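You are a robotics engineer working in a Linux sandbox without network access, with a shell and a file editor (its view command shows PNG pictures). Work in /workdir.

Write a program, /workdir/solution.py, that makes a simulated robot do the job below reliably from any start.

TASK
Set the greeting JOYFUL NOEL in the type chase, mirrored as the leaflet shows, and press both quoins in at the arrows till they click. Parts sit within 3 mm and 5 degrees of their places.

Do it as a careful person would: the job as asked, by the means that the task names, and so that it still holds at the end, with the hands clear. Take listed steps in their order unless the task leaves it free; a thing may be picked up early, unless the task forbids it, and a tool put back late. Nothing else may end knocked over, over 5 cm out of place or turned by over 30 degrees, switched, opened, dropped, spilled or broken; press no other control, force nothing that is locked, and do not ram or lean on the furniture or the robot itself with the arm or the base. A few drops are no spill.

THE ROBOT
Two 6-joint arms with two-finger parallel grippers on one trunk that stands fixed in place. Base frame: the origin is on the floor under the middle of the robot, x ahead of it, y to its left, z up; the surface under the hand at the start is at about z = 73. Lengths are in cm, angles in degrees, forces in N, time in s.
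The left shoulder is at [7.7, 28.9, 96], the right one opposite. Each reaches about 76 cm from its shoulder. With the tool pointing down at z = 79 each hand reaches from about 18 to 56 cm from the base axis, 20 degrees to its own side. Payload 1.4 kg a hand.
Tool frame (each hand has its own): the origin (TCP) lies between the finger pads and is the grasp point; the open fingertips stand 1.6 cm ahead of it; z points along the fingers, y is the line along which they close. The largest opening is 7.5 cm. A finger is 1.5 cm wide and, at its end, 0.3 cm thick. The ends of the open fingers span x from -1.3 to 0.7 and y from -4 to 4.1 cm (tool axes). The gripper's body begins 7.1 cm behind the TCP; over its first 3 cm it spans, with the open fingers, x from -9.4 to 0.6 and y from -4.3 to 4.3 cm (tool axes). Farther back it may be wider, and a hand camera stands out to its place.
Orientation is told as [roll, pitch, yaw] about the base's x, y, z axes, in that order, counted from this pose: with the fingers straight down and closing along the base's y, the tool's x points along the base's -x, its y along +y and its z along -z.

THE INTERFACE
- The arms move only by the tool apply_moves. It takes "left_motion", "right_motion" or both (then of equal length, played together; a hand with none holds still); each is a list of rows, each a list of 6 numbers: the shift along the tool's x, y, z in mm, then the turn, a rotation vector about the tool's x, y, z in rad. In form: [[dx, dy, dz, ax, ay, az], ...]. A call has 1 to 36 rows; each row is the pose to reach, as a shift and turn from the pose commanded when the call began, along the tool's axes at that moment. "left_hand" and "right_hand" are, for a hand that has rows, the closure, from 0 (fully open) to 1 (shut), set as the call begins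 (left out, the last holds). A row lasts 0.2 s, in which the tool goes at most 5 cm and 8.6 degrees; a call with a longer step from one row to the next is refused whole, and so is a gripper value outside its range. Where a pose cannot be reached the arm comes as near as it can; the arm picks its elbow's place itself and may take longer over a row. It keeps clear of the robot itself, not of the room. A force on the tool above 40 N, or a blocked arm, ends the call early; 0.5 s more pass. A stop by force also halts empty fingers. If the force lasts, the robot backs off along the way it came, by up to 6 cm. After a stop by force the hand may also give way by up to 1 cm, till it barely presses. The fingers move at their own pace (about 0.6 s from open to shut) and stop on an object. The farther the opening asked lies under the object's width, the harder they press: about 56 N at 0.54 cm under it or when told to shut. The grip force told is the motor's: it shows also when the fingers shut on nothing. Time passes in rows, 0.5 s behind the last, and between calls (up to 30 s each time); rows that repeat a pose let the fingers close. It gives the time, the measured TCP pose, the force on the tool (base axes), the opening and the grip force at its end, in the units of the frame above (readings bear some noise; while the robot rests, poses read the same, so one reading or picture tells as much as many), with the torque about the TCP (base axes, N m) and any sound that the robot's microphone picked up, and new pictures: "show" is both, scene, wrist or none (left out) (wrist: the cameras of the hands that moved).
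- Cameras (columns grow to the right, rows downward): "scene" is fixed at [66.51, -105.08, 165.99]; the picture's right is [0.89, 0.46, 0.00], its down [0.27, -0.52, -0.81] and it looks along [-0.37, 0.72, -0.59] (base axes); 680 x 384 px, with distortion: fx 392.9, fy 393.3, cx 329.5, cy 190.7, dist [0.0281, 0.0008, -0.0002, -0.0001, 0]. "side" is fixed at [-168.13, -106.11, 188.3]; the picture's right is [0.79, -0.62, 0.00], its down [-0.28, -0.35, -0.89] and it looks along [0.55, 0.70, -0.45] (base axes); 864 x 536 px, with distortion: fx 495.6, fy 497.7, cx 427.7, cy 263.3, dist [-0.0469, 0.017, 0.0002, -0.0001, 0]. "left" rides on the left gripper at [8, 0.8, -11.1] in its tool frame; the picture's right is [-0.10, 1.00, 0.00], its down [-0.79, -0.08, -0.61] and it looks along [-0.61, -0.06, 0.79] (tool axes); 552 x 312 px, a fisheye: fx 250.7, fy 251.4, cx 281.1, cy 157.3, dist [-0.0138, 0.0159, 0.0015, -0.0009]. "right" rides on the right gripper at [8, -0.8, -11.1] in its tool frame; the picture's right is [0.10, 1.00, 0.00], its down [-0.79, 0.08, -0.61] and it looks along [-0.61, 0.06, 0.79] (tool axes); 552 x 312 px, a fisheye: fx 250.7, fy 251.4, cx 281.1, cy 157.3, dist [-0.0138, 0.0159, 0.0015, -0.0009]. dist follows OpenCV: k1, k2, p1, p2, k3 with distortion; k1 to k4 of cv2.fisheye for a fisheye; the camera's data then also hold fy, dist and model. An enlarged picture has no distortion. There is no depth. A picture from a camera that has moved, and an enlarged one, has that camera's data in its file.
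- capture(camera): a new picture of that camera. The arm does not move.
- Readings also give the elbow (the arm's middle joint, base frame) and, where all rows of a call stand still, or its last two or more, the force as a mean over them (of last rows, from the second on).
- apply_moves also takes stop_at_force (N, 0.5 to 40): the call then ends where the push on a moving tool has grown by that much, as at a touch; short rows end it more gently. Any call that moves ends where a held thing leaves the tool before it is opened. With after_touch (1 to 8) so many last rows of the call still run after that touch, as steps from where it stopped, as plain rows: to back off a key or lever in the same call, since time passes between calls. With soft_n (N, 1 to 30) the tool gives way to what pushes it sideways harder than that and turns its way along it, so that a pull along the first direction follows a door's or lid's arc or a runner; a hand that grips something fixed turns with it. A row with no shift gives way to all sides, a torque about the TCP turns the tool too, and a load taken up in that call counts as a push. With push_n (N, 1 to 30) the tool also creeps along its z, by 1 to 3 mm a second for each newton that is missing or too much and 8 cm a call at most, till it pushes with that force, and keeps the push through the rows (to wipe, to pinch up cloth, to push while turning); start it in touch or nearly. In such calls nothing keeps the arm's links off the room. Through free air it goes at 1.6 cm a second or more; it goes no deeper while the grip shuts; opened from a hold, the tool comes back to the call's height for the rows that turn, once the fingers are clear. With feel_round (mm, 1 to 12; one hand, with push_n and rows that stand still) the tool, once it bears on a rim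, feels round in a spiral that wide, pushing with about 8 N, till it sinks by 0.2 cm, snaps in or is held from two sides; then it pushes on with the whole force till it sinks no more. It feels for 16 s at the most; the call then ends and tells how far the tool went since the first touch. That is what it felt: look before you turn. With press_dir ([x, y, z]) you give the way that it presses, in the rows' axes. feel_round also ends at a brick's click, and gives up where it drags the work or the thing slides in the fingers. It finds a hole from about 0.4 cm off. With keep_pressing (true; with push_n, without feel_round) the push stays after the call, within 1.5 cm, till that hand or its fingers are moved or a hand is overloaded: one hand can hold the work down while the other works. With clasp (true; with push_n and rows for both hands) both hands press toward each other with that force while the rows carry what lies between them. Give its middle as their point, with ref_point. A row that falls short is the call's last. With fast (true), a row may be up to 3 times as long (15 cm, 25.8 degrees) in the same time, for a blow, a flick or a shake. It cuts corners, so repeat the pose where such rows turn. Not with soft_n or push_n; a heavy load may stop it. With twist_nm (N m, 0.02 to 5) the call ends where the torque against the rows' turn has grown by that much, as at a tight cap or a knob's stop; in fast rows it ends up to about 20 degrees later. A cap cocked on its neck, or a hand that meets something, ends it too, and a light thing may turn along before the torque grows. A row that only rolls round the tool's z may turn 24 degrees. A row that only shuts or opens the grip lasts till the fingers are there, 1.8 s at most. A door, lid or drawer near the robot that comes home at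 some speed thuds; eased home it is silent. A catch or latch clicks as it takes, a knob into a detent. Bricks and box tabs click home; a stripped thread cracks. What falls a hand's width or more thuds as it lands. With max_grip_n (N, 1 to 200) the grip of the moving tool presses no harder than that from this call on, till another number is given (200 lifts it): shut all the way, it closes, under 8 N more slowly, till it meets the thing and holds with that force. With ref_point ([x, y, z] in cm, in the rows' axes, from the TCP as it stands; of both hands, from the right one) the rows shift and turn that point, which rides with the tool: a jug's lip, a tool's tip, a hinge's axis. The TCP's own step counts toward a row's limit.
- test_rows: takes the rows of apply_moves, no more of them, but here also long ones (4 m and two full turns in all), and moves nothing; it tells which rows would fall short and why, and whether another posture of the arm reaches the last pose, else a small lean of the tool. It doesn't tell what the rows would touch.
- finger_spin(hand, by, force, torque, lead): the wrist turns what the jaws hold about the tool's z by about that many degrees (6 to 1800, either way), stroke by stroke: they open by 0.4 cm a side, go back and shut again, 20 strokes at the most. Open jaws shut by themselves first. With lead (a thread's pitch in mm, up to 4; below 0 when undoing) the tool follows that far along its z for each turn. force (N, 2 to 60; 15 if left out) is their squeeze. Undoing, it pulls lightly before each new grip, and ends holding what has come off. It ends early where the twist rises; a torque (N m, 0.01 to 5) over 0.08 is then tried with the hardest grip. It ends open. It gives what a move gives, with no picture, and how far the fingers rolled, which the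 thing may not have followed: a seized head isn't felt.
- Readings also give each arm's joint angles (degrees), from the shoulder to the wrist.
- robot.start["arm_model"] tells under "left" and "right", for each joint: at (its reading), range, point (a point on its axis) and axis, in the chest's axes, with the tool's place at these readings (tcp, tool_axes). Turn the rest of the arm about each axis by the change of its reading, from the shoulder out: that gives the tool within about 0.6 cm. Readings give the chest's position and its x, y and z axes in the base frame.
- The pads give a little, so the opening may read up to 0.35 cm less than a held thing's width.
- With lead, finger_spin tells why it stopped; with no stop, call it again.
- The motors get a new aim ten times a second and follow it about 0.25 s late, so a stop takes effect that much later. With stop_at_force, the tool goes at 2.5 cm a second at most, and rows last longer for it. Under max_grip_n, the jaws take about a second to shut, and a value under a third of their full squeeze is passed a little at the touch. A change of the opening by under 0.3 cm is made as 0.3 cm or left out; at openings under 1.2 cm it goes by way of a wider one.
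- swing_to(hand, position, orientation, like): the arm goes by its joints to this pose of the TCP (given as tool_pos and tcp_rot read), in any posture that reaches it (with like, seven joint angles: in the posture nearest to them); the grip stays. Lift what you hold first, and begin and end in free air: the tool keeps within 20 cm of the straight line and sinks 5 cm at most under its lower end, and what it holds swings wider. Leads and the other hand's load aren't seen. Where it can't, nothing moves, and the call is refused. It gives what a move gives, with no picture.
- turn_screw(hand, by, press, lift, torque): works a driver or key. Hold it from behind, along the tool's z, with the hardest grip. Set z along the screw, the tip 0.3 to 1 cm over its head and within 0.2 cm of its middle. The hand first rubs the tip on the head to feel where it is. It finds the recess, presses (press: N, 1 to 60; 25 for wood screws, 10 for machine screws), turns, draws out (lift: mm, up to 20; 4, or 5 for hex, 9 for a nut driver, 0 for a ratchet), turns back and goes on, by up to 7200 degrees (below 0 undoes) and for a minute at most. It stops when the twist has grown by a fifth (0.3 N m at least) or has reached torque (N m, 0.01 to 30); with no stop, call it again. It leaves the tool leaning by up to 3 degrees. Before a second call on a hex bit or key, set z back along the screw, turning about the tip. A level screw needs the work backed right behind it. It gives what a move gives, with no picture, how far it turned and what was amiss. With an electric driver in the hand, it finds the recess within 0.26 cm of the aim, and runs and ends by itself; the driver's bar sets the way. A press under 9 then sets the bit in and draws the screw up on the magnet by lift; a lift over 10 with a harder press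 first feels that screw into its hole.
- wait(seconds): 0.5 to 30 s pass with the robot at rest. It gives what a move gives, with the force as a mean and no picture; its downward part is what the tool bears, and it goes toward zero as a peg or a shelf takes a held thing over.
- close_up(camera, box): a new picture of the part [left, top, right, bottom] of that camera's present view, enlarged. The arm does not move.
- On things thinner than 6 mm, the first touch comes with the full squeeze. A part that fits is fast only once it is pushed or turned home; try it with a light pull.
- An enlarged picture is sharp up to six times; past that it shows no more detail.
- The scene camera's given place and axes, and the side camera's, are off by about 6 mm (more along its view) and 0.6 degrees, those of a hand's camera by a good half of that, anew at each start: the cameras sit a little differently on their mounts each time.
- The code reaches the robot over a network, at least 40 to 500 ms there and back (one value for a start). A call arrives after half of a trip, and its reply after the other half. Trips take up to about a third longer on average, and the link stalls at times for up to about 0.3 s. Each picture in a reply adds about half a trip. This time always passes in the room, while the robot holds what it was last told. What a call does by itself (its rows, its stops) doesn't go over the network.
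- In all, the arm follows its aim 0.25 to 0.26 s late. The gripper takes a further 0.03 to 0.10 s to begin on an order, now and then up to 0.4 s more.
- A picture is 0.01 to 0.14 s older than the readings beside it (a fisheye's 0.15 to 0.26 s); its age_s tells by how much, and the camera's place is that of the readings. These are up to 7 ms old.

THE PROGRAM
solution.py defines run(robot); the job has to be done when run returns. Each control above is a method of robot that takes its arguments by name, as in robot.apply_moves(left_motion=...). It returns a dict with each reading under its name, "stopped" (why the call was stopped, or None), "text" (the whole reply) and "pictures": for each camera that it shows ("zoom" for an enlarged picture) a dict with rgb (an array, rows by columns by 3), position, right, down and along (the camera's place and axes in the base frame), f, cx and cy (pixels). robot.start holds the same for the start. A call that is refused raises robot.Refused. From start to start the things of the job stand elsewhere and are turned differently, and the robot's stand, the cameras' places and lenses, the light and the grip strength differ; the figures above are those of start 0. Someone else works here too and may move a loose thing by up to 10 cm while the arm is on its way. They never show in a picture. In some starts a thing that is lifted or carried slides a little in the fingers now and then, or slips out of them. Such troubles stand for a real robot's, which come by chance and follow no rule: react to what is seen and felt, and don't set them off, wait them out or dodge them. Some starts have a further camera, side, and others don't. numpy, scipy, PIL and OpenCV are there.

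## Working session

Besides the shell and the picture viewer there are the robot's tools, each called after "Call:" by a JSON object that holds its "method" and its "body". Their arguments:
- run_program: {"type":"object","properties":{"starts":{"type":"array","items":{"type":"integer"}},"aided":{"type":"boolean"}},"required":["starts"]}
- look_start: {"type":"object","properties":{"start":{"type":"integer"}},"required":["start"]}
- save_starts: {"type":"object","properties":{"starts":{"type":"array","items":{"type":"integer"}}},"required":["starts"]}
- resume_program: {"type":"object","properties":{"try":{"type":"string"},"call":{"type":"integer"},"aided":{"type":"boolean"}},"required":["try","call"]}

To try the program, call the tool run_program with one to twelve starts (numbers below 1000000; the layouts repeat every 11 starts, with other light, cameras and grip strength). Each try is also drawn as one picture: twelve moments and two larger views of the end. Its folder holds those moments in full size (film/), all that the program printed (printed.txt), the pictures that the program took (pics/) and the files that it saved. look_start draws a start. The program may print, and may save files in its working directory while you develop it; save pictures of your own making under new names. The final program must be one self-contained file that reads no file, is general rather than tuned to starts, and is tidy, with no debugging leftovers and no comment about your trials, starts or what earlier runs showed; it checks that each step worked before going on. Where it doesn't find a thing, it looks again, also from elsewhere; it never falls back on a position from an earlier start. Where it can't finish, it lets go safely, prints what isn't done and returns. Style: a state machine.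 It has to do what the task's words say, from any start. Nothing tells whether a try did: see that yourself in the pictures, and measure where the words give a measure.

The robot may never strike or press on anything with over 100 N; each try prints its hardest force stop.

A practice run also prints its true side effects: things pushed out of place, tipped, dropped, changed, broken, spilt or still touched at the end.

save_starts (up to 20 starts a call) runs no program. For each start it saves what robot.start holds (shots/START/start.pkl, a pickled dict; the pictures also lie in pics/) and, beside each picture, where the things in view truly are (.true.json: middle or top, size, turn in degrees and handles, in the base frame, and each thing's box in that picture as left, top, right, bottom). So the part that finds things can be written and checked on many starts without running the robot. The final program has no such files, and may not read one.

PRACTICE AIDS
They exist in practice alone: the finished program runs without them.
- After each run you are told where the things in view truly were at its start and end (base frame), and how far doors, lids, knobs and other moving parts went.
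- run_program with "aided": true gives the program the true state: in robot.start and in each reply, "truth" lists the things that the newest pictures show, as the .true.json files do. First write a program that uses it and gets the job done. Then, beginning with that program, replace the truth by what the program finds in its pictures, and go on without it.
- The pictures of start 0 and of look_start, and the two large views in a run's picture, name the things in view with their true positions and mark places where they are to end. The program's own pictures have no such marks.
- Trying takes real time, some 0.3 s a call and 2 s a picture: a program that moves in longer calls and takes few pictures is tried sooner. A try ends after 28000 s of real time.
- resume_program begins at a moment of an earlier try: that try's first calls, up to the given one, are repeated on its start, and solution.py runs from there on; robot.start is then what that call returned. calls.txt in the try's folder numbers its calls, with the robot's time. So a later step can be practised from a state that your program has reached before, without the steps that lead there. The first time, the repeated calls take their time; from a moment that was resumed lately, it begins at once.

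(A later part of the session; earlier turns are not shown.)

```bash
cd /workdir; ls runs | tail -5; ls src dev; wc -l src/*.py; tail -60 runs/031_start1101/trace.txt | cut -c1-260
```

```text
028_start7702
028_start8804
029_start1101
030_start1101
031_start1101
dev:
b1.py
base.py
c1.pkl
c1.py
c2.py
c3.pkl
c3.py
c4.py
c5.py
c6.py
e1.py
e2.py
e20.py
e3.py
e4.py
ed.py
ev.py
ev2.pkl
ev2.py
fr1.py
g1.pkl
g1.py
g2.py
h1.py
h2.py
h3.pkl
h3.py
h4.py
inject.py
ins.py
kin.py
l1.py
lib.py
load.py
m.png
m1.png
m2.png
mk.sh
mont.py
mv.py
p1.out
p1.py
p2.out
p2.py
pr.py
r1.py
r2.py
r3.py
r4.py
r5.py
r6.py
r7.py
seg.py
shim.py
show.py
sum.py
t1.py
t2.py
t3.py
t4.py
t5.py
t6.py
v1.py
vis0.py
x1.py
x2.py
z.py

src:
a_geom.py
b_shapes.py
build.py
c_vision.py
d_arm.py
e_bench.py
f_plan.py
g_job.py
hooks.py
   167 src/a_geom.py
   195 src/b_shapes.py
     3 src/build.py
   520 src/c_vision.py
   214 src/d_arm.py
   170 src/e_bench.py
   289 src/f_plan.py
   459 src/g_job.py
   102 src/hooks.py
  2119 total
BEGIN t199 #0 
CHOOSE t201 #0 N(-12.71,-0.55,1.16|63 t2)0.71 O(-9.61,-8.48,1.02|1 t1)0.76 star(-16.26,-26.49,0.51|-1 t24)0.70 O(7.56,-33.54,0.71|-151 t14)0.58 F(-0.04,-20.61,1.14|-29 t2)0.65 quoin(11.86,-25.57,0.74|-71 t95)0.56 quoin(12.00,-7.74,0.66|19 t91)0.60 L(8.61,-19.9
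TAKE t201 #0 U(-8.61,-19.98,1.15|65 t2) right 2.5 (-8.8,-19.9,0.8 y-25 p1 r-1) open 4.8
   track #1 U s0.98 v1.00 [-1.01  0.41  1.62 -0.2   0.26  0.34]
   grip 0.00 -> 2.50 58.1
CARRY t223 #1 
   *** let go U(-17.04,-10.29,6.02|123 t0)
   grip 3.70 -> 3.71 0.1
   grip 0.00 -> 0.00 44.7
   interrupted: test
RECOVER t228 #1 
DROPPED t230 #1 
LOST t230 #1 U(-17.00,-10.31,8.99|123 t0) 1.07
SEARCH t230 #1 ['U']
TAKE t233 #2 U(-18.90,-10.38,0.24|149 t3) left 1.5 (-18.6,-9.8,-0.1 y-121 p27 r-0) open 4.8
   track #3 U s0.80 v1.00 [-0.93  0.42  0.51 -0.65  0.59 -0.38]
   grip 0.00 -> 2.50 58.2
CARRY t254 #3 
   held #4 U s6.3 [ 2.23 -0.18 -1.48 -0.02 -0.67 -0.35]
   learn #5 l s0.87 v0.37 [ 0.16 -0.02  0.28  0.12  0.15  0.14] -> [ 0.11 -0.03  0.21  0.1   0.12  0.13]
INSERT t262 #5 U(3.66,3.92,1.80|-90 t0) (3.3,3.9,1.5 y-0 p29 r0) cost 0.2
   way 5 (3.7,3.9,3.0 y-0 p40 r0)
   settle 1 [ 0.64 -1.57 -1.37 -0.02  0.41  0.18] droop [0. 0. 0. 0. 0. 0.]
   slide [ 1.71 -1.88  1.62  0.16 -0.64  0.01] part z 1.47
   grip 3.10 -> 3.09 0.1
NUDGE t272 #5 
CHECK t279 #5 
   learn #6 l s0.87 v0.50 [-0.39 -0.49  0.37  0.06  0.05  0.07] -> [-0.42 -0.42  0.4   0.06  0.07  0.07]
   track #6 U s0.99 v0.78 [ 0.1   0.09  0.21 -0.08 -0.29  0.07]
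   CHECK U [ 0.    0.08  0.29 -0.08 -0.29] lean 0.3
ACCEPT t282 #6 
TAKE t282 #6 F(-0.13,-20.73,1.05|-29 t0) right 1.7 (-0.5,-21.4,0.9 y61 p35 r-0) open 4.8
   track #7 F s0.70 v1.00 [ 0.87  2.53  1.04 -0.04  0.52  0.43]
   grip 0.00 -> 2.50 57.8
CARRY t306 #7 
   *** let go F(3.22,1.31,4.04|-90 t1)
   grip 3.70 -> 3.71 0.1
   grip 0.00 -> 0.00 44.6
   interrupted: test
RECOVER t312 #7 
DROPPED t313 #7 
CHECK t313 #7 
   learn #8 r s0.92 v0.51 [ 0.19 -0.05 -0.09  0.02 -0.06 -0.01] -> [ 0.15 -0.03 -0.08  0.01 -0.05 -0.01]
   track #8 F s0.73 v1.00 [ 1.39 -0.28  3.98 -1.42 17.89  7.68]
   CHECK F [ 0.   -9.56  5.05 -1.42 17.89] lean 17.9
PRESS t316 #8 
CHECK t327 #8 
   learn #9 r s0.90 v0.50 [-0.26  0.7  -0.15 -0.   -0.04  0.02] -> [-0.18  0.61 -0.15 -0.01 -0.06  0.01]
   track #9 F s0.66 v0.97 [-0.2  -0.6  -1.34  0.34  1.42 -2.05]
   track #9 F s0.02 v0.84 [-0.52  5.33 -1.21 -7.56  2.77 -0.62]
   CHECK F [  0.   -10.16   3.55  -0.66  19.29] lean 19.3
REJECT t330 #9 
INSPECT t330 #9 F(3.66,1.17,1.91|-84 t19) 0.88
   learn #10 r s0.45 v0.33 [-0.95 -0.03  1.53  0.18  3.52  0.28] -> [-1.01 -0.07  1.91  0.21  3.42  0.3 ]
FINISH t337 #10 
END real 137 s, 10 pictures, 49 moves
```

```bash
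cd /workdir; cat src/g_job.py
```

```text
# ------------------------------------------------------------------------------------- the job

FIRST_GUESS = shift(55, 0, 74)
PARKED = np.array([55, 15, 85, 65, 0, 0]) * DEG
SET_DOUBT = (0.05, 1, 0.5, 0.1, 0.1, 0.03)
PRESS_FORCES = (12, 19, 26, 33, 38)
MOST_PICKS, MOST_POKES = 12, 5
HOPS = ((0, 0, 0), (-0.22, 0, 0), (0.22, 0, 0), (0, 0.25, 1), (0, -0.25, -1), (-0.45, 0, 0), (0.45, 0, 0))

# Where to look for parts on the left of the bench: x, y, bearing and slant of the line of sight.
SURVEY = [(-13, 6, 0, 32), (-12, 26, 10, 32), (-8, 33, -80, 32), (6, 28, -20, 32), (10, 14, -30, 32),
          (-12, 18, -70, 32)]
SEARCH = [(x, y, bearing, 48) for bearing in (0, -80, 80, 180) for x in (-17, -4, 9, -28)
          for y in (0, 14, 28, 42)]
ALL_ROUND = [(0, 20), (80, 45), (-80, 45), (180, 45), (0, 45), (40, 30), (-40, 30)]


class Eyes:
    """Moves the arms from view to view, one at a time, and keeps the bench's record."""

    def __init__(self, robot):
        self.bench, self.active = Bench(), None
        self.arms = [Arm(robot, name, FIRST_GUESS) for name in ("left", "right")]

    def travel(self, arm, goal, opening=None, load=None):
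        if self.active not in (arm, None):
            self.park(self.active)
        self.active, arm.droop = arm, 0.5 * arm.droop
        width = max(arm.opening, opening or 0)
        arm.move(route(arm, goal, self.bench.obstacles(arm), width, load), opening=opening, pause=2)

    def park(self, arm):
        self.travel(arm, PARKED * (arm.side, 1, 1, 1, 1, 1))
        self.active = None

    def find_fingers(self, arm):
        for swing in (25, 0, 45, -20):
            self.travel(arm, np.array([swing * arm.side, 12, 122, 62, 0, 0]) * DEG, MAX_OPENING)
            view = View(arm.picture(arm.box_around(TIP, 88)), arm.read_mount, [])
            mount = locate_camera(view, arm.opening)
            if mount is not None:
                arm.mount = mount
                return True
        return False

    def find_chase(self, arm):
        for x, y in ((0, 0), (0, 12), (0, -12), (-12, 0), (-12, 20), (-12, -20), (8, 20), (8, -20)):
            goal = viewpoint(arm, np.array([x, y, 0]), self.bench.obstacles(arm), reach=34)[1]
            if goal is not None:
                self.travel(arm, goal)
                view = arm.look()
                chase = search_chase(view)
                if chase:
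                    arm.learn(view, chase)
                    return True
        return False

    def calibrate(self, arm):
        views = []
        for _ in range(9):
            qs, sights = viewpoints(arm, np.zeros(3), self.bench.obstacles(arm))
            qs = qs[(np.linalg.norm(sights, axis=1) > 20) & (unit(sights)[:, Z] < -0.6)]
            known = np.array([sight.q for sight in arm.model.sights] + [q for q, _ in views])
            novelty = np.linalg.norm((qs[:, None] - known) * (1, 1, 1, 1, 1, 0.5), axis=2).min(1)
            self.travel(arm, qs[np.abs(novelty - 0.5 * len(arm.model.sights)).argmin()], MAX_OPENING)
            view = arm.look()
            self.sight_chase(arm, view)
            views.append((arm.q, view))
            if len(arm.model.sights) >= 6:
                break
        for q, view in views:
            view.eye = arm.model.pose(q) @ arm.mount
            self.bench.update(view)
        return len(arm.model.sights) >= 4

    def sight_chase(self, arm, view, in_hand=()):
        """Lets the arm learn from the chase, where enough of it shows from high enough."""
        if unit(view.eye[:3, 3])[Z] < 0.33:
            return
        bodies = self.bench.bodies() + list(in_hand)
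        first, others = fit_chase(view, np.eye(4), bodies), []
        if first.score < 0.75 and first.in_view > 0.25:
            others += [fit_chase(view, shift(0, y, 0), bodies) for y in (-0.7, 0.7)]
        if first.score < 0.7 and first.in_view > 0.4:
            others.append(catch_chase(view, np.eye(4), bodies, 4 * DEG))
        chase = max([first] + others, key=lambda fit: fit.score + 0.08 * (fit is first))
        if chase.score > (0.55 if len(arm.model.sights) < 6 else 0.45) and chase.in_view > 0.25:
            arm.learn(view, chase)

    def look_at(self, target, bearings, slant, reach, half=None):
        """A view of the target by the arm that has the best one; None if neither has any."""
        choices = [(*viewpoint(arm, target, self.bench.obstacles(arm), bearings, slant, reach), arm)
                   for arm in self.arms]
        _, goal, arm = min(choices, key=lambda choice: choice[0] + 1.5 * (choice[2] is not self.active))
        if goal is None:
            return None
        self.travel(arm, goal, MAX_OPENING)
        view = arm.look(arm.box_around(carry(inv(arm.tcp), target), half) if half else WIDE_BOX)
        self.sight_chase(arm, view)
        return view

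    def scan(self, x, y, bearing, slant):
        view = self.look_at(np.array([x, y, 0.0]), [bearing * DEG], slant * DEG, 27)
        if view:
            self.bench.update(view)
        return view


class Job(Eyes):
    """The state machine. Each state is a method that returns the next one."""

    def __init__(self, robot):
        super().__init__(robot)
        self.planner = Planner(self.arms, self.bench)
        self.slot = self.part = self.pick = self.hold = self.drop = self.sought = None
        self.picks = self.pokes = self.presses = self.setbacks = 0
        self.unready, self.undone, self.clicks = list(self.arms), list(FORME), 0
        self.places = []
        self.tour = [(x, y * side, bearing * side, slant) for side in (-1, 1) for x, y, bearing, slant in SURVEY]
        self.plan_search()

    def run(self):
        state = self.begin
        while state:
            try:
                state = state()
            except Interrupted:
                state = self.recover

    def begin(self):
        for arm in self.arms:
            arm.anchor(1.0)
            self.park(arm)
        return self.get_ready

    def get_ready(self):
        """Finds the chase with each arm and learns the arm's errors; an arm that fails stays parked."""
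        while self.unready:
            arm = self.unready[0]
            if not (self.find_fingers(arm) and self.find_chase(arm) and self.calibrate(arm)):
                self.park(arm)
                self.arms.remove(arm)
            self.unready.pop(0)
        return self.survey if self.arms else self.finish

    def survey(self):
        while self.tour:
            self.scan(*self.tour.pop(0))
        return self.search

    def plan_search(self, near=None):
        self.sought = self.slot
        self.places = [(x, y * side, bearing * side, slant) for x, y, bearing, slant in SEARCH
                       for side in (1, -1) if y or side > 0]
        if near is not None:
            self.places.sort(key=lambda place: np.hypot(*(near[:2] - place[:2])))
            self.places[:0] = [(*near[:2], bearing, slant) for bearing, slant in ALL_ROUND]

    def search(self):
        """Looks from place after place till every part is accounted for. The part that is wanted
        now may lie on its face, if the first looks don't show it."""
        looks = 0
        while self.bench.missing() and self.places:
            x, y, bearing, slant = self.places.pop(0)
            view, looks = self.scan(x, y, bearing, slant), looks + 1
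            wanted = self.slot and self.slot.shape
            if view and looks > 4 and wanted in self.bench.missing() and wanted.printed:
                self.bench.seek_blank(view, wanted, np.array([x, y, 0.0]))
        return self.choose

    def choose(self):
        """Chooses a part for the next slot, and the way to take it. One astray in the chase comes first."""
        if not self.undone:
            return self.finish
        slot = self.undone[0]
        if slot is not self.slot:
            self.slot, self.picks, self.clicks = slot, 0, sum(arm.clicks for arm in self.arms)
        parts = self.bench.loose(slot.shape)
        parts = [part for part in parts if over_chase(part.pose[:3, 3])] or parts
        if not parts and self.sought is not slot:
            self.plan_search()
            return self.search
        if not parts or self.picks >= MOST_PICKS:
            return self.finish
        self.planner.aim(slot)
        self.pick = min(map(self.planner.best_pick, parts), key=lambda pick: pick.cost + pick.part.failures)
        self.part = self.pick.part
        if not self.part.inspected and (self.part.doubtful or self.pick.arm is None):
            return self.inspect
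        return self.take if self.pick.arm else self.finish

    def inspect(self):
        """Takes a close look at the chosen part: at its letter, or along the quoin at its taper."""
        part = self.part
        way = part.pose[:3, Y] if part.shape is QUOIN else -part.pose[:3, Z]
        bearing = np.arctan2(way[Y], way[X])
        bearings = [bearing, bearing + np.pi] if part.shape is QUOIN else [bearing] if way[Z] > -0.7 else None
        view = self.look_at(part.pose[:3, 3], bearings, (40 if bearings else 20) * DEG, 21,
                            120 if part.shape is RULE else 70)
        part.inspected = True
        if view:
            part.certainty = 0.13
            self.bench.update(view, part)
            part.legible |= faces(view, part.pose)
        if part in self.bench.parts and part.certainty > 0.13 or not view:
            return self.choose
        return self.lost

    def lost(self):
        self.bench.remove(self.part)
        self.plan_search(self.part.pose[:3, 3])
        self.picks += 1
        return self.search

    def take(self):
        arm, part, shape = self.pick.arm, self.part, self.part.shape
        expected = levelled(shape, part.pose)
        self.picks, self.setbacks = self.picks + 1, 0
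        self.travel(arm, arm.model.joints(above(expected @ self.pick.grip)), MAX_OPENING)
        view = arm.look(arm.box_around(carry(inv(arm.tcp), part.pose[:3, 3]), 140 if shape is RULE else 100))
        fit = track(view, shape, expected, self.bench.bodies(part) + BARS)
        self.bench.update(view)
        if fit.score < GOOD_FIT or part not in self.bench.parts:
            return self.inspect
        part.pose = fit.pose
        tcp = levelled(shape, fit.pose, False) @ self.pick.grip
        if not self.planner.still_good(self.pick, tcp):
            return self.choose
        arm.settle(above(tcp, 2.5), 0.35, self.pick.opening)
        arm.settle(tcp)
        arm.grip(0)
        self.hold = self.pick.hold @ shift((inv(tcp) @ arm.tcp)[:3, 3] * (1, 0, 1))
        if not self.holding():
            part.failures += 1
            arm.shunned.append(arm.q)
            self.let_go(self.pick.opening)
            return self.inspect
        self.bench.remove(part)
        arm.slide(shift(0, 0, HOVER) @ arm.tcp, pace=1.5)
        return self.carry

    def holding(self):
        return self.hold is not None and -0.45 < self.active.opening - grip_width(self.part.shape, self.hold) < 0.3

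    def let_go(self, opening):
        arm, self.hold = self.active, None
        arm.grip(opening)
        arm.slide(above(arm.tcp), pace=1.5)

    def carry(self):
        """Brings the part over the place where it is to go, and sees how it sits in the fingers."""
        arm, shape = self.active, self.part.shape
        for _ in range(3):
            self.drop = self.planner.best_drop(arm, self.hold, self.part.legible and self.setbacks < 2)
            if self.drop.pose is None or self.setbacks > 6:
                return self.finish
            load = carry(inv(self.hold), shape_points(shape))
            tcp = shift(0, 0, 3.3 - lowest_point(shape, self.drop.pose)) @ self.drop.pose @ self.hold
            self.travel(arm, arm.model.joints(tcp), load=load)
            if not self.holding():
                return self.recover
            before = self.hold
            self.see_hold()
            if self.drop.into_slot:
                view = arm.look(arm.box_around(load.mean(0), 120))
                self.sight_chase(arm, view, [Body(shape.hull, arm.tcp @ inv(self.hold))])
                anew = self.planner.best_drop(arm, self.hold)
                if anew.into_slot and distance(anew.pose, self.drop.pose)[1] < DEG:
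                    self.drop = anew
            length, angle = distance(before, self.hold)
            if length < 0.5 and angle < 6 * DEG:
                break
        return self.insert if self.drop.into_slot else self.put_down

    def see_hold(self):
        arm, shape, seat = self.active, self.part.shape, inv(self.hold)
        view = arm.look(arm.box_around(seat[:3, 3], 120 if shape is RULE else 64))
        view.eye = arm.mount
        fit = fit_held(view, shape, seat)
        if fit.score > 2.5:
            self.hold = inv(fit.pose)

    def put_down(self):
        arm, part = self.active, self.part
        tcp = self.drop.pose @ self.hold
        arm.settle(shift(0, 0, 1.0) @ tcp, 0.3)
        arm.slide(shift(0, 0, -0.4) @ tcp, pace=0.6)
        arm.move([arm.q])
        part.pose, part.certainty = levelled(part.shape, arm.tcp @ inv(self.hold), True, 15 * DEG), 0.6
        part.inspected &= part.legible
        self.bench.parts.append(part)
        self.let_go(min(grip_width(part.shape, self.hold) + 1.5, MAX_OPENING))
        return self.choose

    def insert(self):
        """Lowers the part into its channel, trying a little to the side where it doesn't sink."""
        arm, shape, goal = self.active, self.part.shape, self.drop.pose
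        sunk = max(CHASE_TOP - 0.55, lowest_point(shape, goal) + 0.3)
        for x, y, yaw in HOPS:
            over, *down = self.planner.way_in(arm, self.hold, shift(x, y, 0) @ goal @ turn(Z, yaw * DEG))
            arm.settle(over, 0.2)
            arm.slide(*down, pace=0.4)
            if carry(arm.tcp @ inv(self.hold), -UP * shape.half)[Z] < sunk:
                break
            arm.slide(shift(0, 0, 0.8) @ arm.tcp)
        else:
            arm.slide(shift(0, 0, 1.5) @ arm.tcp)
            self.setbacks += 1
            return self.carry
        arm.move([arm.q])
        self.enter(goal)
        self.let_go(grip_width(shape, self.hold) + RELEASE)
        return self.nudge if shape.name in LETTERS else self.check

    def enter(self, pose):
        """Records the part as standing in its slot's channel, level with that pose."""
        self.part.pose = shift(0, pose[Y, 3] - self.slot.pose[Y, 3], 0) @ self.slot.pose
        self.part.slot, self.pokes, self.presses = self.slot, 0, 0
        self.bench.parts.append(self.part)

    def nudge(self):
        """Pushes the newest part along its row against its neighbour, with shut fingertips."""
        part, self.pokes = self.part, self.pokes + 1
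        side, set_side = (carry(pose, part.shape.corners)[:, Y].min() for pose in (part.pose, self.slot.pose))
        point = np.array([self.slot.pose[X, 3], side - 0.75, CHASE_TOP + 0.2])
        _, arm, tcp = self.planner.best_poke(part, point, (0, 2, 0))
        if arm is None:
            return self.finish
        self.travel(arm, arm.model.joints(above(tcp, 2.5)), 0)
        arm.settle(tcp)
        home = shift(0, 0.4 + set_side - side, 0) @ tcp
        pushing = arm.pushing(arm.model.joints(home), (0, 1.0 + 0.5 * self.pokes, 0)) + arm.droop
        arm.send(arm.aims_along(arm.line(home), 0.4) + [pushing] * 2)
        arm.slide(shift(0, -0.6, 0) @ home, shift(0, -0.6, 3) @ home)
        part.pose = self.slot.pose
        return self.check

    def press(self):
        """Presses on the middle of the part's top: a quoin harder and harder till it clicks."""
        part, self.pokes = self.part, self.pokes + 1
        forces = PRESS_FORCES if part.shape is QUOIN else (6,)
        top = carry(part.pose, UP * (part.shape.hull.middle + part.shape.hull.half))
        top[Y] = min(top[Y], self.slot.pose[Y, 3]) - (0.15, 0.35, 0.0)[self.presses % 3]
        self.presses += 1
        _, arm, tcp = self.planner.best_poke(part, top, (0, 0, -max(forces)))
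        if arm is None:
            return self.finish
        self.travel(arm, arm.model.joints(above(tcp, 2.5)), 0)
        arm.settle(above(tcp, 0.6), 0.2)
        arm.slide(above(tcp, -0.4), pace=0.4)
        touch = arm.q
        for force in forces:
            arm.ramp(arm.pushing(touch, (0, 0, -force)) + arm.droop)
            if self.locked():
                break
        arm.ramp(touch + arm.droop)
        arm.slide(above(arm.tcp, 3))
        return self.check

    def measure(self, view, part):
        """The pose of a part in the chase, whose walls fix its x; None if it doesn't show there."""
        bodies = self.bench.bodies(part) + BARS
        fit = track(view, part.shape, part.pose, bodies, SET_DOUBT)
        if fit.score < 0.7:
            tipped = shift(part.pose[:3, 3] - (0, 0.2, 0)) @ turn(X, 25 * DEG) @ frame(part.slot.pose[:3, :3])
            fit = max(fit, track(view, part.shape, tipped, bodies, SET_DOUBT), key=credit)
        ray = fit.pose[:3, 3] - view.eye[:3, 3]
        along = (part.slot.pose[X, 3] - fit.pose[X, 3]) / max(ray[X], 5)
        return shift(along * ray) @ fit.pose if fit.score > 0.3 else None

    def check(self):
        """Measures the newest part against its place, from the near side so that its height shows."""
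        part, slot, shape = self.part, self.slot, self.part.shape
        if self.locked():
            return self.accept
        for bearing in (0, 25, -25):
            view = self.look_at(slot.pose[:3, 3] * (0.8, 0.7, 1), [bearing * DEG], 45 * DEG, 24, 100)
            pose = view and self.measure(view, part)
            if pose is not None:
                break
        else:
            return self.reject
        part.pose, (_, short, proud), lean = pose, (pose - slot.pose)[:3, 3] * (1, -1, 1), lean_of(pose)
        self.note_check(pose)
        if self.pokes >= MOST_POKES:
            return self.reject
        if shape is QUOIN and (short > 0.35 or 12 * DEG < -np.arcsin(pose[Y, Z]) < 50 * DEG):
            return self.nudge
        if shape is QUOIN:
            return self.press if proud < 0.9 and lean < 15 * DEG else self.reject
        if proud > 0.25 or lean > 5 * DEG:
            return self.reject if self.presses else self.press
        if short > 0.15 and shape is not RULE:
            return self.nudge
        return self.accept

    def accept(self):
        self.part.pose = self.undone.pop(0).pose
        return self.choose

    def reject(self):
        """Counts the newest part as loose again, so that it is taken out and set anew."""
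        self.part.slot = None
        return self.inspect

    def locked(self):
        """Whether the newest part is a quoin that has clicked."""
        return self.slot.shape is QUOIN and sum(arm.clicks for arm in self.arms) > self.clicks

    def note_check(self, pose):
        pass

    def recover(self):
        """Gets clear after a motion was cut short or a part left the fingers."""
        arm = self.active
        self.picks += not self.holding()
        self.setbacks += 1
        if self.picks + self.setbacks > 2 * MOST_PICKS:
            return self.finish
        arm.shunned.append(arm.q)
        arm.move([raised(arm.q, 3)], pace=1.5)
        if self.hold is not None:
            return self.carry if self.holding() else self.dropped
        return self.check if self.part and self.part.slot is self.undone[0] else self.get_ready

    def dropped(self):
        """A part that has left the fingers is looked for under them, first in its channel."""
        pose, self.hold = self.active.tcp @ inv(self.hold), None
        self.bench.remove(self.part)
        self.part.pose, self.part.slot = pose, None
        if np.hypot(*(pose - self.slot.pose)[:2, 3]) < 2 and pose[Z, Z] > 0.9:
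            self.enter(pose)
            return self.check
        return self.lost

    def finish(self):
        arm = self.active
        with contextlib.suppress(Interrupted):
            if self.holding():
                self.lower()
                self.let_go(min(arm.opening + 1, MAX_OPENING))
        with contextlib.suppress(Interrupted):
            if arm:
                self.park(arm)
        undone = ", ".join(f"{slot.shape.name} ({slot.row} row)" for slot in self.undone)
        print("Not done: " + undone if undone else "The forme is set and locked.")

    def lower(self):
        """Brings the held part straight down to whatever lies under it."""
        arm = self.active
        tcps = shift(np.outer(np.arange(0, 30, 0.2), -UP)) @ arm.tcp
        load = carry(inv(self.hold), shape_points(self.part.shape))
        free = clearance(tcps, arm.opening, self.bench.obstacles(arm), load) > 0
        arm.slide(tcps[np.argmin(free & (joint_room(arm.model.joints(tcps)) > 0))])


def run(robot):
    Job(robot).run()
```

```bash
cd /workdir; cat src/f_plan.py
```

```text
# ------------------------------------------------------------------------------------ planning

HOVER = 4.5
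FINGER_GAP = 0.87        # left between a block and its neighbour for the finger that sets it
RELEASE = 0.5            # how much wider than a part the fingers open in the chase
PITCH_STEP = 5 * DEG
RESTS = np.array([UPRIGHT, *ON_SIDES])
SPOTS = grid((-21.5, -26), np.arange(-28, 29, 8), (TABLE_TOP,))
Pick = namedtuple("Pick", "cost arm part grip hold opening")
Drop = namedtuple("Drop", "cost pose into_slot")


def penalty(room, ample, weight):
    """A cost that grows as the room falls under what is ample, and forbids where there is none."""
    return np.where(room < 0, np.inf, weight * np.maximum(1 - room / ample, 0))


def tight_penalty(room, ample, weight):
    """The same, where a little too little room is allowed as a last resort."""
    return penalty(np.maximum(room, 0), ample, weight) + 2 * (room < 0) + penalty(room + 0.2, 0.2, 3)


def reach_cost(arm, tcps, slack=0.0):
    qs = arm.model.joints(np.stack([tcps, shift(0, 0, HOVER) @ tcps]), rounds=2)
    shunned = sum(np.abs(qs[0] - q).max(-1) < 12 * DEG for q in arm.shunned)
    return penalty(joint_room(qs).min(0) + slack, 12 * DEG, 0.3) + 0.6 * shunned


def cheapest(costs, extra, batch=100):
    """The least cost and its index, where the extra cost is worked out only as far as needed."""
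    order, best = np.argsort(costs, axis=None), (np.inf, None)
    for first in range(0, min(np.isfinite(costs).sum(), 60 * batch), batch):
        index = np.unravel_index(order[first:first + batch], costs.shape)
        if costs[index][0] >= best[0]:
            break
        total = costs[index] + extra(index)
        if total.min() < best[0]:
            best = total.min(), tuple(i[total.argmin()] for i in index)
    return best


def grip_width(shape, grip):
    return 2 * shape.hull.half[np.abs(grip[..., :3, Y]).argmax(-1)]


def tilt_costs(shape):
    """The steps of pitch by which a part may be let go askew, to fall flat, and their costs."""
    return {k: 0.25 * abs(k) for k in ((-1, 0, 1) if shape is QUOIN else (0,) if shape is RULE else range(-2, 3))}


class Grips:
    """The ways to hold a shape, indexed by closing direction, pitch and place of the fingertips,
    and the poses in which it can be set down on the table, indexed by face, spot and direction."""

    def __init__(self, shape, arms):
        closings = turn(Z, np.array((90, 270) if shape is RULE else (0, 90, 180, 270)) * DEG)
        closings = np.r_[closings, shift(shape.hull.middle) @ turn(X, np.array((90, -90)) * DEG)]
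        attitudes = closings[:, None] @ tool_attitude(0, np.arange(-np.pi, np.pi, PITCH_STEP))
        along, aside, depth = grid((0, -2.5, 2.5, -5, 5) if shape is RULE else (0,),
                                   (0,) if shape is RULE else (0.2, 0.7, -0.3),
                                   (0.6, 0.3, 0.0, -0.3, -0.6)).T
        self.poses = (shift(np.outer(along, (0, 1, 0))) @ attitudes[:, :, None]
                      @ shift(np.c_[aside, 0 * depth, depth] - TIP))
        self.widths = grip_width(shape, attitudes[:, 0])
        self.costs = np.array([self.hold_cost(shape, p, w) for p, w in zip(self.poses, self.widths)])
        rests = shift(-np.outer(lowest_point(shape, RESTS), UP)) @ RESTS
        self.rests = (shift(SPOTS)[:, None] @ turn(Z, np.arange(0, 360, 15) * DEG) @ rests[:, None, None])
        self.rests = self.rests.reshape(len(rests), -1, 4, 4)
        self.ground = np.array([[self.ground_cost(rest @ p, w) for p, w in zip(self.poses, self.widths)]
                                for rest in rests])
        self.reach = np.array([self.reach_table(arm, attitudes @ shift(-TIP)) for arm in arms])

    @staticmethod
    def hold_cost(shape, poses, width):
        """Small pads, long levers and a finger on the printing face make a hold dear."""
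        cell, on_face = 0.15, shape.printed and abs(poses[0, 0, Z, Y]) > 0.5
        solid = shape.hull if on_face else shape.solids[0]
        pad = grid(np.arange(FINGER_BACK - cell / 2, -3, -cell), (0,), np.arange(TIP[Z] - cell / 2, -1, -cell))
        pad = pad[pad[:, X] > np.interp(-pad[:, Z], -FINGER[:, 0], FINGER[:, 1])]
        pads = [carry(poses, pad + (0, side * (width / 2 - 0.02), 0)) for side in (1, -1)]
        touching = np.all([(p @ solid.normals.T < solid.offsets).all(-1) for p in pads], 0)
        middle = (np.mean(pads, 0) * touching[..., None]).sum(-2) / np.maximum(touching.sum(-1), 1)[..., None]
        bulk = gaps(carry(poses, np.array([p for p, _ in HAND_BULK])), [Body(shape.hull, np.eye(4))])
        return (penalty(touching.sum(-1) * cell ** 2 - 0.7, 1.6, 0.8) + penalty(bulk.min(-1) - 0.7, 1, 0)
                + 0.1 * np.linalg.norm(middle, axis=-1) + 1.0 * on_face)

    @staticmethod
    def ground_cost(tcps, width):
        points, room = hand_points(width + 1.5)
        return penalty((carry(tcps, points)[..., Z] - room).min(-1) - 0.05, 0.4, 0.4)

    def reach_table(self, arm, attitudes):
        table = np.full(self.rests.shape[:2] + attitudes.shape[:2], np.inf)
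        corners = np.array([(9.1, 0, -10.3), (-9.4, -4.5, -7.1), (-9.4, 4.5, -7.1), (-4.4, 0, -22)])
        for face, rests in enumerate(self.rests):
            usable = np.isfinite(self.ground[face]).any(-1)
            tcps = rests[:, None] @ attitudes[usable]
            room = gaps(carry(tcps, corners), [Body(SLAB, np.eye(4))])
            table[face][:, usable] = reach_cost(arm, tcps) + penalty(room.min(-1) - 1, 2, 0.2)
        return table


class Planner:
    """Finds the cheapest chain of picks, with stops on the table between, that ends in a slot.
    A pick costs 1; tight joints, little room and weak holds cost extra."""

    def __init__(self, arms, bench):
        self.arms, self.bench, self.tables = arms, bench, {}
        self.slot = self.grips = self.rest_values = self.hold_values = None

    def slot_poses(self):
        """The poses in which the part may be let go in the chase, and their costs."""
        shape, pose = self.slot.shape, self.slot.pose
        gap = FINGER_GAP if shape.name in LETTERS else 0.0
        heights = np.arange(0, 1.3 if shape is QUOIN else 0.6, 0.25)
        spins = turn(Z, np.array((0, np.pi) if shape.two_way else (0,)))
        poses = shift(np.outer(heights, UP) - (0, gap, 0))[:, None] @ pose @ spins
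        return poses.reshape(-1, 4, 4), np.repeat(0.5 * heights, len(spins))

    def slot_costs(self, arm, grips, slack=0.0):
        """For each grip the cost of setting the part in the chase in each of the slot's poses."""
        poses, costs = self.slot_poses()
        tcps = poses @ grips[:, None]
        steep = np.arccos(-tcps[..., Z, Z].clip(-1, 1))
        costs = costs + reach_cost(arm, tcps, 15 * DEG * slack) + np.maximum(steep - 30 * DEG, 0)
        widths = np.broadcast_to(grip_width(self.slot.shape, grips)[:, None], costs.shape)
        for width in np.unique(widths):
            some = np.isfinite(costs) & (widths == width)
            room = clearance(tcps[some], width + RELEASE, self.bench.obstacles(arm))
            costs[some] += penalty(room + slack, 0.15 + slack, 0.2)
        return costs

    def aim(self, slot):
        """Works out what is still to pay from each hold, and from each pose on the table."""
        self.slot, solid = slot, slot.shape.solids[0]
        if solid not in self.tables:
            self.tables[solid] = Grips(slot.shape, self.arms)
        grips = self.grips = self.tables[solid]
        direct = np.full((len(self.arms),) + grips.costs.shape, np.inf)
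        for costs, arm in zip(direct, self.arms):
            some = np.isfinite(grips.costs) & (grips.poses[..., Z, Z] < -0.4)
            costs[some] = self.slot_costs(arm, grips.poses[some]).min(-1)
        spine = np.outer(np.linspace(-1, 1, 5), (0, slot.shape.half[Y], 0))
        others = [Body(SLAB, shift(3, 0, 0))] + self.bench.bodies()
        crowded = penalty(gaps(carry(grips.rests, spine), others).min(-1) - 5.5, 5, 0.4)
        self.hold_values = direct
        for _ in range(3):
            picks = (grips.ground + grips.costs + self.hold_values[:, None]).min(-1)
            self.rest_values = 1 + crowded + (grips.reach + picks[:, :, None]).min((0, 3, 4))
            drops = (grips.reach + self.rest_values[..., None, None]).min(2)
            drops = (drops[..., None] + grips.ground).min(1)
            self.hold_values = np.min([direct] + [np.roll(drops, k, 2) + cost
                                                  for k, cost in tilt_costs(slot.shape).items()], 0)

    def best_pick(self, part):
        """The best pick of a part. The fingers may meet it askew, and turn it square as they shut."""
        grips, best = self.grips, Pick(np.inf, None, part, None, None, None)
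        rolls, yaws = grid((0, -10, 10, -20, 20), (0, -12, 12, -24, 24)).T * DEG
        pose = levelled(part.shape, part.pose)
        for arm, values in zip(self.arms, self.hold_values):
            some = np.isfinite(values + grips.costs) & ((pose @ grips.poses)[..., Z, Z] < -0.1)
            if not some.any():
                continue
            holds = grips.poses[some]
            tcps = (pose @ holds)[:, None]
            pivots = shift(carry(tcps, TIP))
            level = np.cross(tcps[..., :3, Y], UP)
            skews = Rotation.from_rotvec((unit(level) * rolls[:, None] + UP * yaws[:, None]).reshape(-1, 3))
            tcps = pivots @ frame(skews.as_matrix()).reshape(-1, len(rolls), 4, 4) @ inv(pivots) @ tcps
            costs = 1 + (values + grips.costs)[some][:, None] + 6 * np.abs(rolls) + 3 * np.abs(yaws)
            costs += reach_cost(arm, tcps)
            widths = grip_width(part.shape, holds)

            def room_costs(index):
                return self.opening_costs(arm, part, pose, tcps[index], widths[index[0]])

            cost, index = cheapest(costs, lambda index: room_costs(index)[0].min(0))
            if cost < best.cost:
                room, openings = room_costs(tuple(np.array(index)[:, None]))
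                best = Pick(cost, arm, part, inv(pose) @ tcps[index], holds[index[0]],
                            openings[room.argmin(), 0])
        return best

    def still_good(self, pick, tcp):
        """Whether a pick can be made at this TCP pose, now that its part has been seen closely."""
        room = clearance(tcp, pick.opening, self.bench.obstacles(pick.arm, pick.part))
        return room > -0.25 and joint_room(pick.arm.model.joints(tcp)) > -2 * DEG

    def opening_costs(self, arm, part, pose, tcps, widths):
        """For a few openings, the cost of the room round the fingers as they come down."""
        openings = np.minimum(widths + np.array([0.6, 1.2, 2.2, 3.4])[:, None], MAX_OPENING)
        costs = np.zeros(openings.shape)
        way = shift(approach(tcps) * np.array([0, 1.5])[:, None, None]) @ tcps
        for opening in np.unique(openings):
            some, which = np.nonzero(openings == opening)
            around = clearance(way[:, which], opening, self.bench.obstacles(arm, part)).min(0)
            astride = clearance(way[:, which], opening, [Body(part.shape.hull, pose)]).min(0)
            costs[some, which] = tight_penalty(around, 0.45, 0.5) + tight_penalty(astride - 0.2, 0.65, 0.3)
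        return costs, openings

    def best_drop(self, arm, hold, into_slot=True):
        """Where to put the part that the arm holds with this TCP pose in the part's frame: in
        its slot, else on a face that suits the next pick, else anyhow."""
        shape, costs = self.slot.shape, self.slot_costs(arm, hold[None], slack=0.15)[0]
        if into_slot and np.isfinite(costs.min()):
            return Drop(costs.min(), self.slot_poses()[0][costs.argmin()], True)
        steps, extra = zip(*tilt_costs(shape).items())
        tilts = frame(Rotation.from_rotvec(np.outer(steps, hold[:3, Y]) * PITCH_STEP).as_matrix())
        drop = self.table_drop(arm, hold, self.grips.rests[:, :, None] @ tilts,
                               np.minimum(self.rest_values, 12)[..., None] + extra)
        if drop.pose is None:
            attitudes = tool_attitude(*grid(np.arange(0, 360, 30), np.arange(-30, 51, 5)).T * DEG) @ inv(hold)
            poses = shift(SPOTS)[:, None] @ frame(attitudes[:, :3, :3])
            drop = self.table_drop(arm, hold, poses, 5 * lean_of(poses) - poses[..., Z, Z], 1.5)
        return drop

    def table_drop(self, arm, hold, poses, costs, most_fall=0.0):
        shape = self.slot.shape
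        poses = shift((TABLE_TOP - lowest_point(shape, poses))[..., None] * UP) @ poses
        fall = np.clip(TABLE_TOP + 0.8 - carry(poses @ hold, TIP)[..., Z], 0, most_fall)
        poses = shift(fall[..., None] * UP) @ poses
        opening, bodies = grip_width(shape, hold) + 1.5, self.bench.obstacles(arm)

        def room_costs(index):
            around = gaps(carry(poses[index], shape_points(shape)), self.bench.bodies()).min(-1)
            hand = clearance(poses[index] @ hold, opening, bodies)
            return penalty(hand + 0.25, 0.65, 0.6) + penalty(around - 1, 1, 0.2)

        cost, index = cheapest(costs + fall + reach_cost(arm, poses @ hold, 2 * DEG), room_costs)
        return Drop(cost, None if index is None else poses[index], False)

    def way_in(self, arm, hold, goal):
        """TCP poses that lead the held part from over its channel to just past the goal. Its place
        is least sure along the camera's line of sight, so where the channel has a wall that way,
        one lower edge is dipped in first and slid up to the wall, and the part is righted there."""
        shape, tcp = self.slot.shape, goal @ hold
        on_rim = shift(0, 0, CHASE_TOP - lowest_point(shape, goal)) @ goal
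        sight = np.cross(tcp[:3, Y].round(), UP)
        ways = sorted((sight, -sight), key=lambda way: -way @ tcp[:3, Z])
        for way in ways if shape is RULE or shape is not QUOIN and sight[X] else ():
            half = np.abs(way @ goal[:3, :3]) @ shape.half
            edge = shift(on_rim[:3, 3] + half * way - shape.half * UP)
            tilt = from_step(np.r_[0, 0, 0, np.cross(UP, way) * (0.3 / half + 1.5 * DEG)])
            steps = np.outer((-0.55, -0.55, 0.45, 0.45, 0.15), way) + np.outer((0.45, -0.5, -0.5, -0.5, -0.5), UP)
            tcps = shift(steps) @ np.array([edge @ tilt @ inv(edge) @ on_rim] * 3 + [on_rim, goal]) @ hold
            room = clearance(tcps[:3], grip_width(shape, hold), self.bench.obstacles(arm))
            if room.min() > -0.1 and joint_room(arm.model.joints(tcps)).min() > -2 * DEG:
                return tcps
        return shift([(0, 0, 0.45), (0, 0.25 * (shape is QUOIN), -0.5)]) @ np.array([on_rim, goal]) @ hold

    def best_poke(self, part, point, force):
        """The arm and TCP pose with which shut fingertips best stand at the point, beside or on
        a part, and push with that force."""
        yaw, pitch = grid((0, 180), np.arange(-30, 51, 5)).T * DEG
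        attitudes = tool_attitude(yaw, pitch)
        corners = carry(attitudes, [(FINGER_BACK, 0, TIP[Z]), (FINGER[0, 1], 0, TIP[Z])])
        lowest = corners.mean(1) + np.clip(pitch / (20 * DEG), -1, 1)[:, None] * (corners[:, 0] - corners[:, 1]) / 2
        lowest[:, Z] = corners[..., Z].min(1)
        tcps, choices = shift(point - lowest) @ attitudes, []
        for arm in self.arms:
            costs = reach_cost(arm, tcps) + penalty(clearance(tcps, 0, self.bench.obstacles(arm, part)) + 0.2, 0.3, 0.5)
            for k in np.flatnonzero(np.isfinite(costs)):
                q = arm.model.joints(tcps[k])
                aim = arm.pushing(q, force)
                cost = costs[k] + 2 * np.abs(aim - q).max() + 0.15 * np.abs(q - arm.q).max() + 0.5 * abs(pitch[k])
                choices.append((cost + penalty(joint_room(aim), DEG, 0), arm, tcps[k]))
        return min(choices, key=lambda choice: choice[0], default=(np.inf, None, None))


def above(tcp, height=HOVER):
    return shift(approach(tcp) * height) @ tcp


def approach(tcps):
    """The way, square to the closing direction and as upright as may be, by which a hand leaves."""
    closing = tcps[..., :3, Y]
    return unit(UP - closing * closing[..., Z:])


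def levelled(shape, pose, ground=True, limit=5 * DEG):
    """A measured pose, made level if it nearly is, and then set on the ground."""
    if lean_of(pose) < limit * (0.4 if shape is RULE else 1):
        axis = pose[:3, np.abs(pose[Z, :3]).argmax()]
        normal = np.cross(axis * np.sign(axis[Z]), UP)
        pose = frame(Rotation.from_rotvec(unit(normal) * lean_of(pose)).as_matrix() @ pose[:3, :3], pose[:3, 3])
    points = carry(pose, shape_points(shape))
    sunk = (ground_height(points) - points[:, Z]).max()
    return shift(0, 0, sunk if ground and abs(sunk) < 0.6 and lean_of(pose) < DEG else 0) @ pose
```

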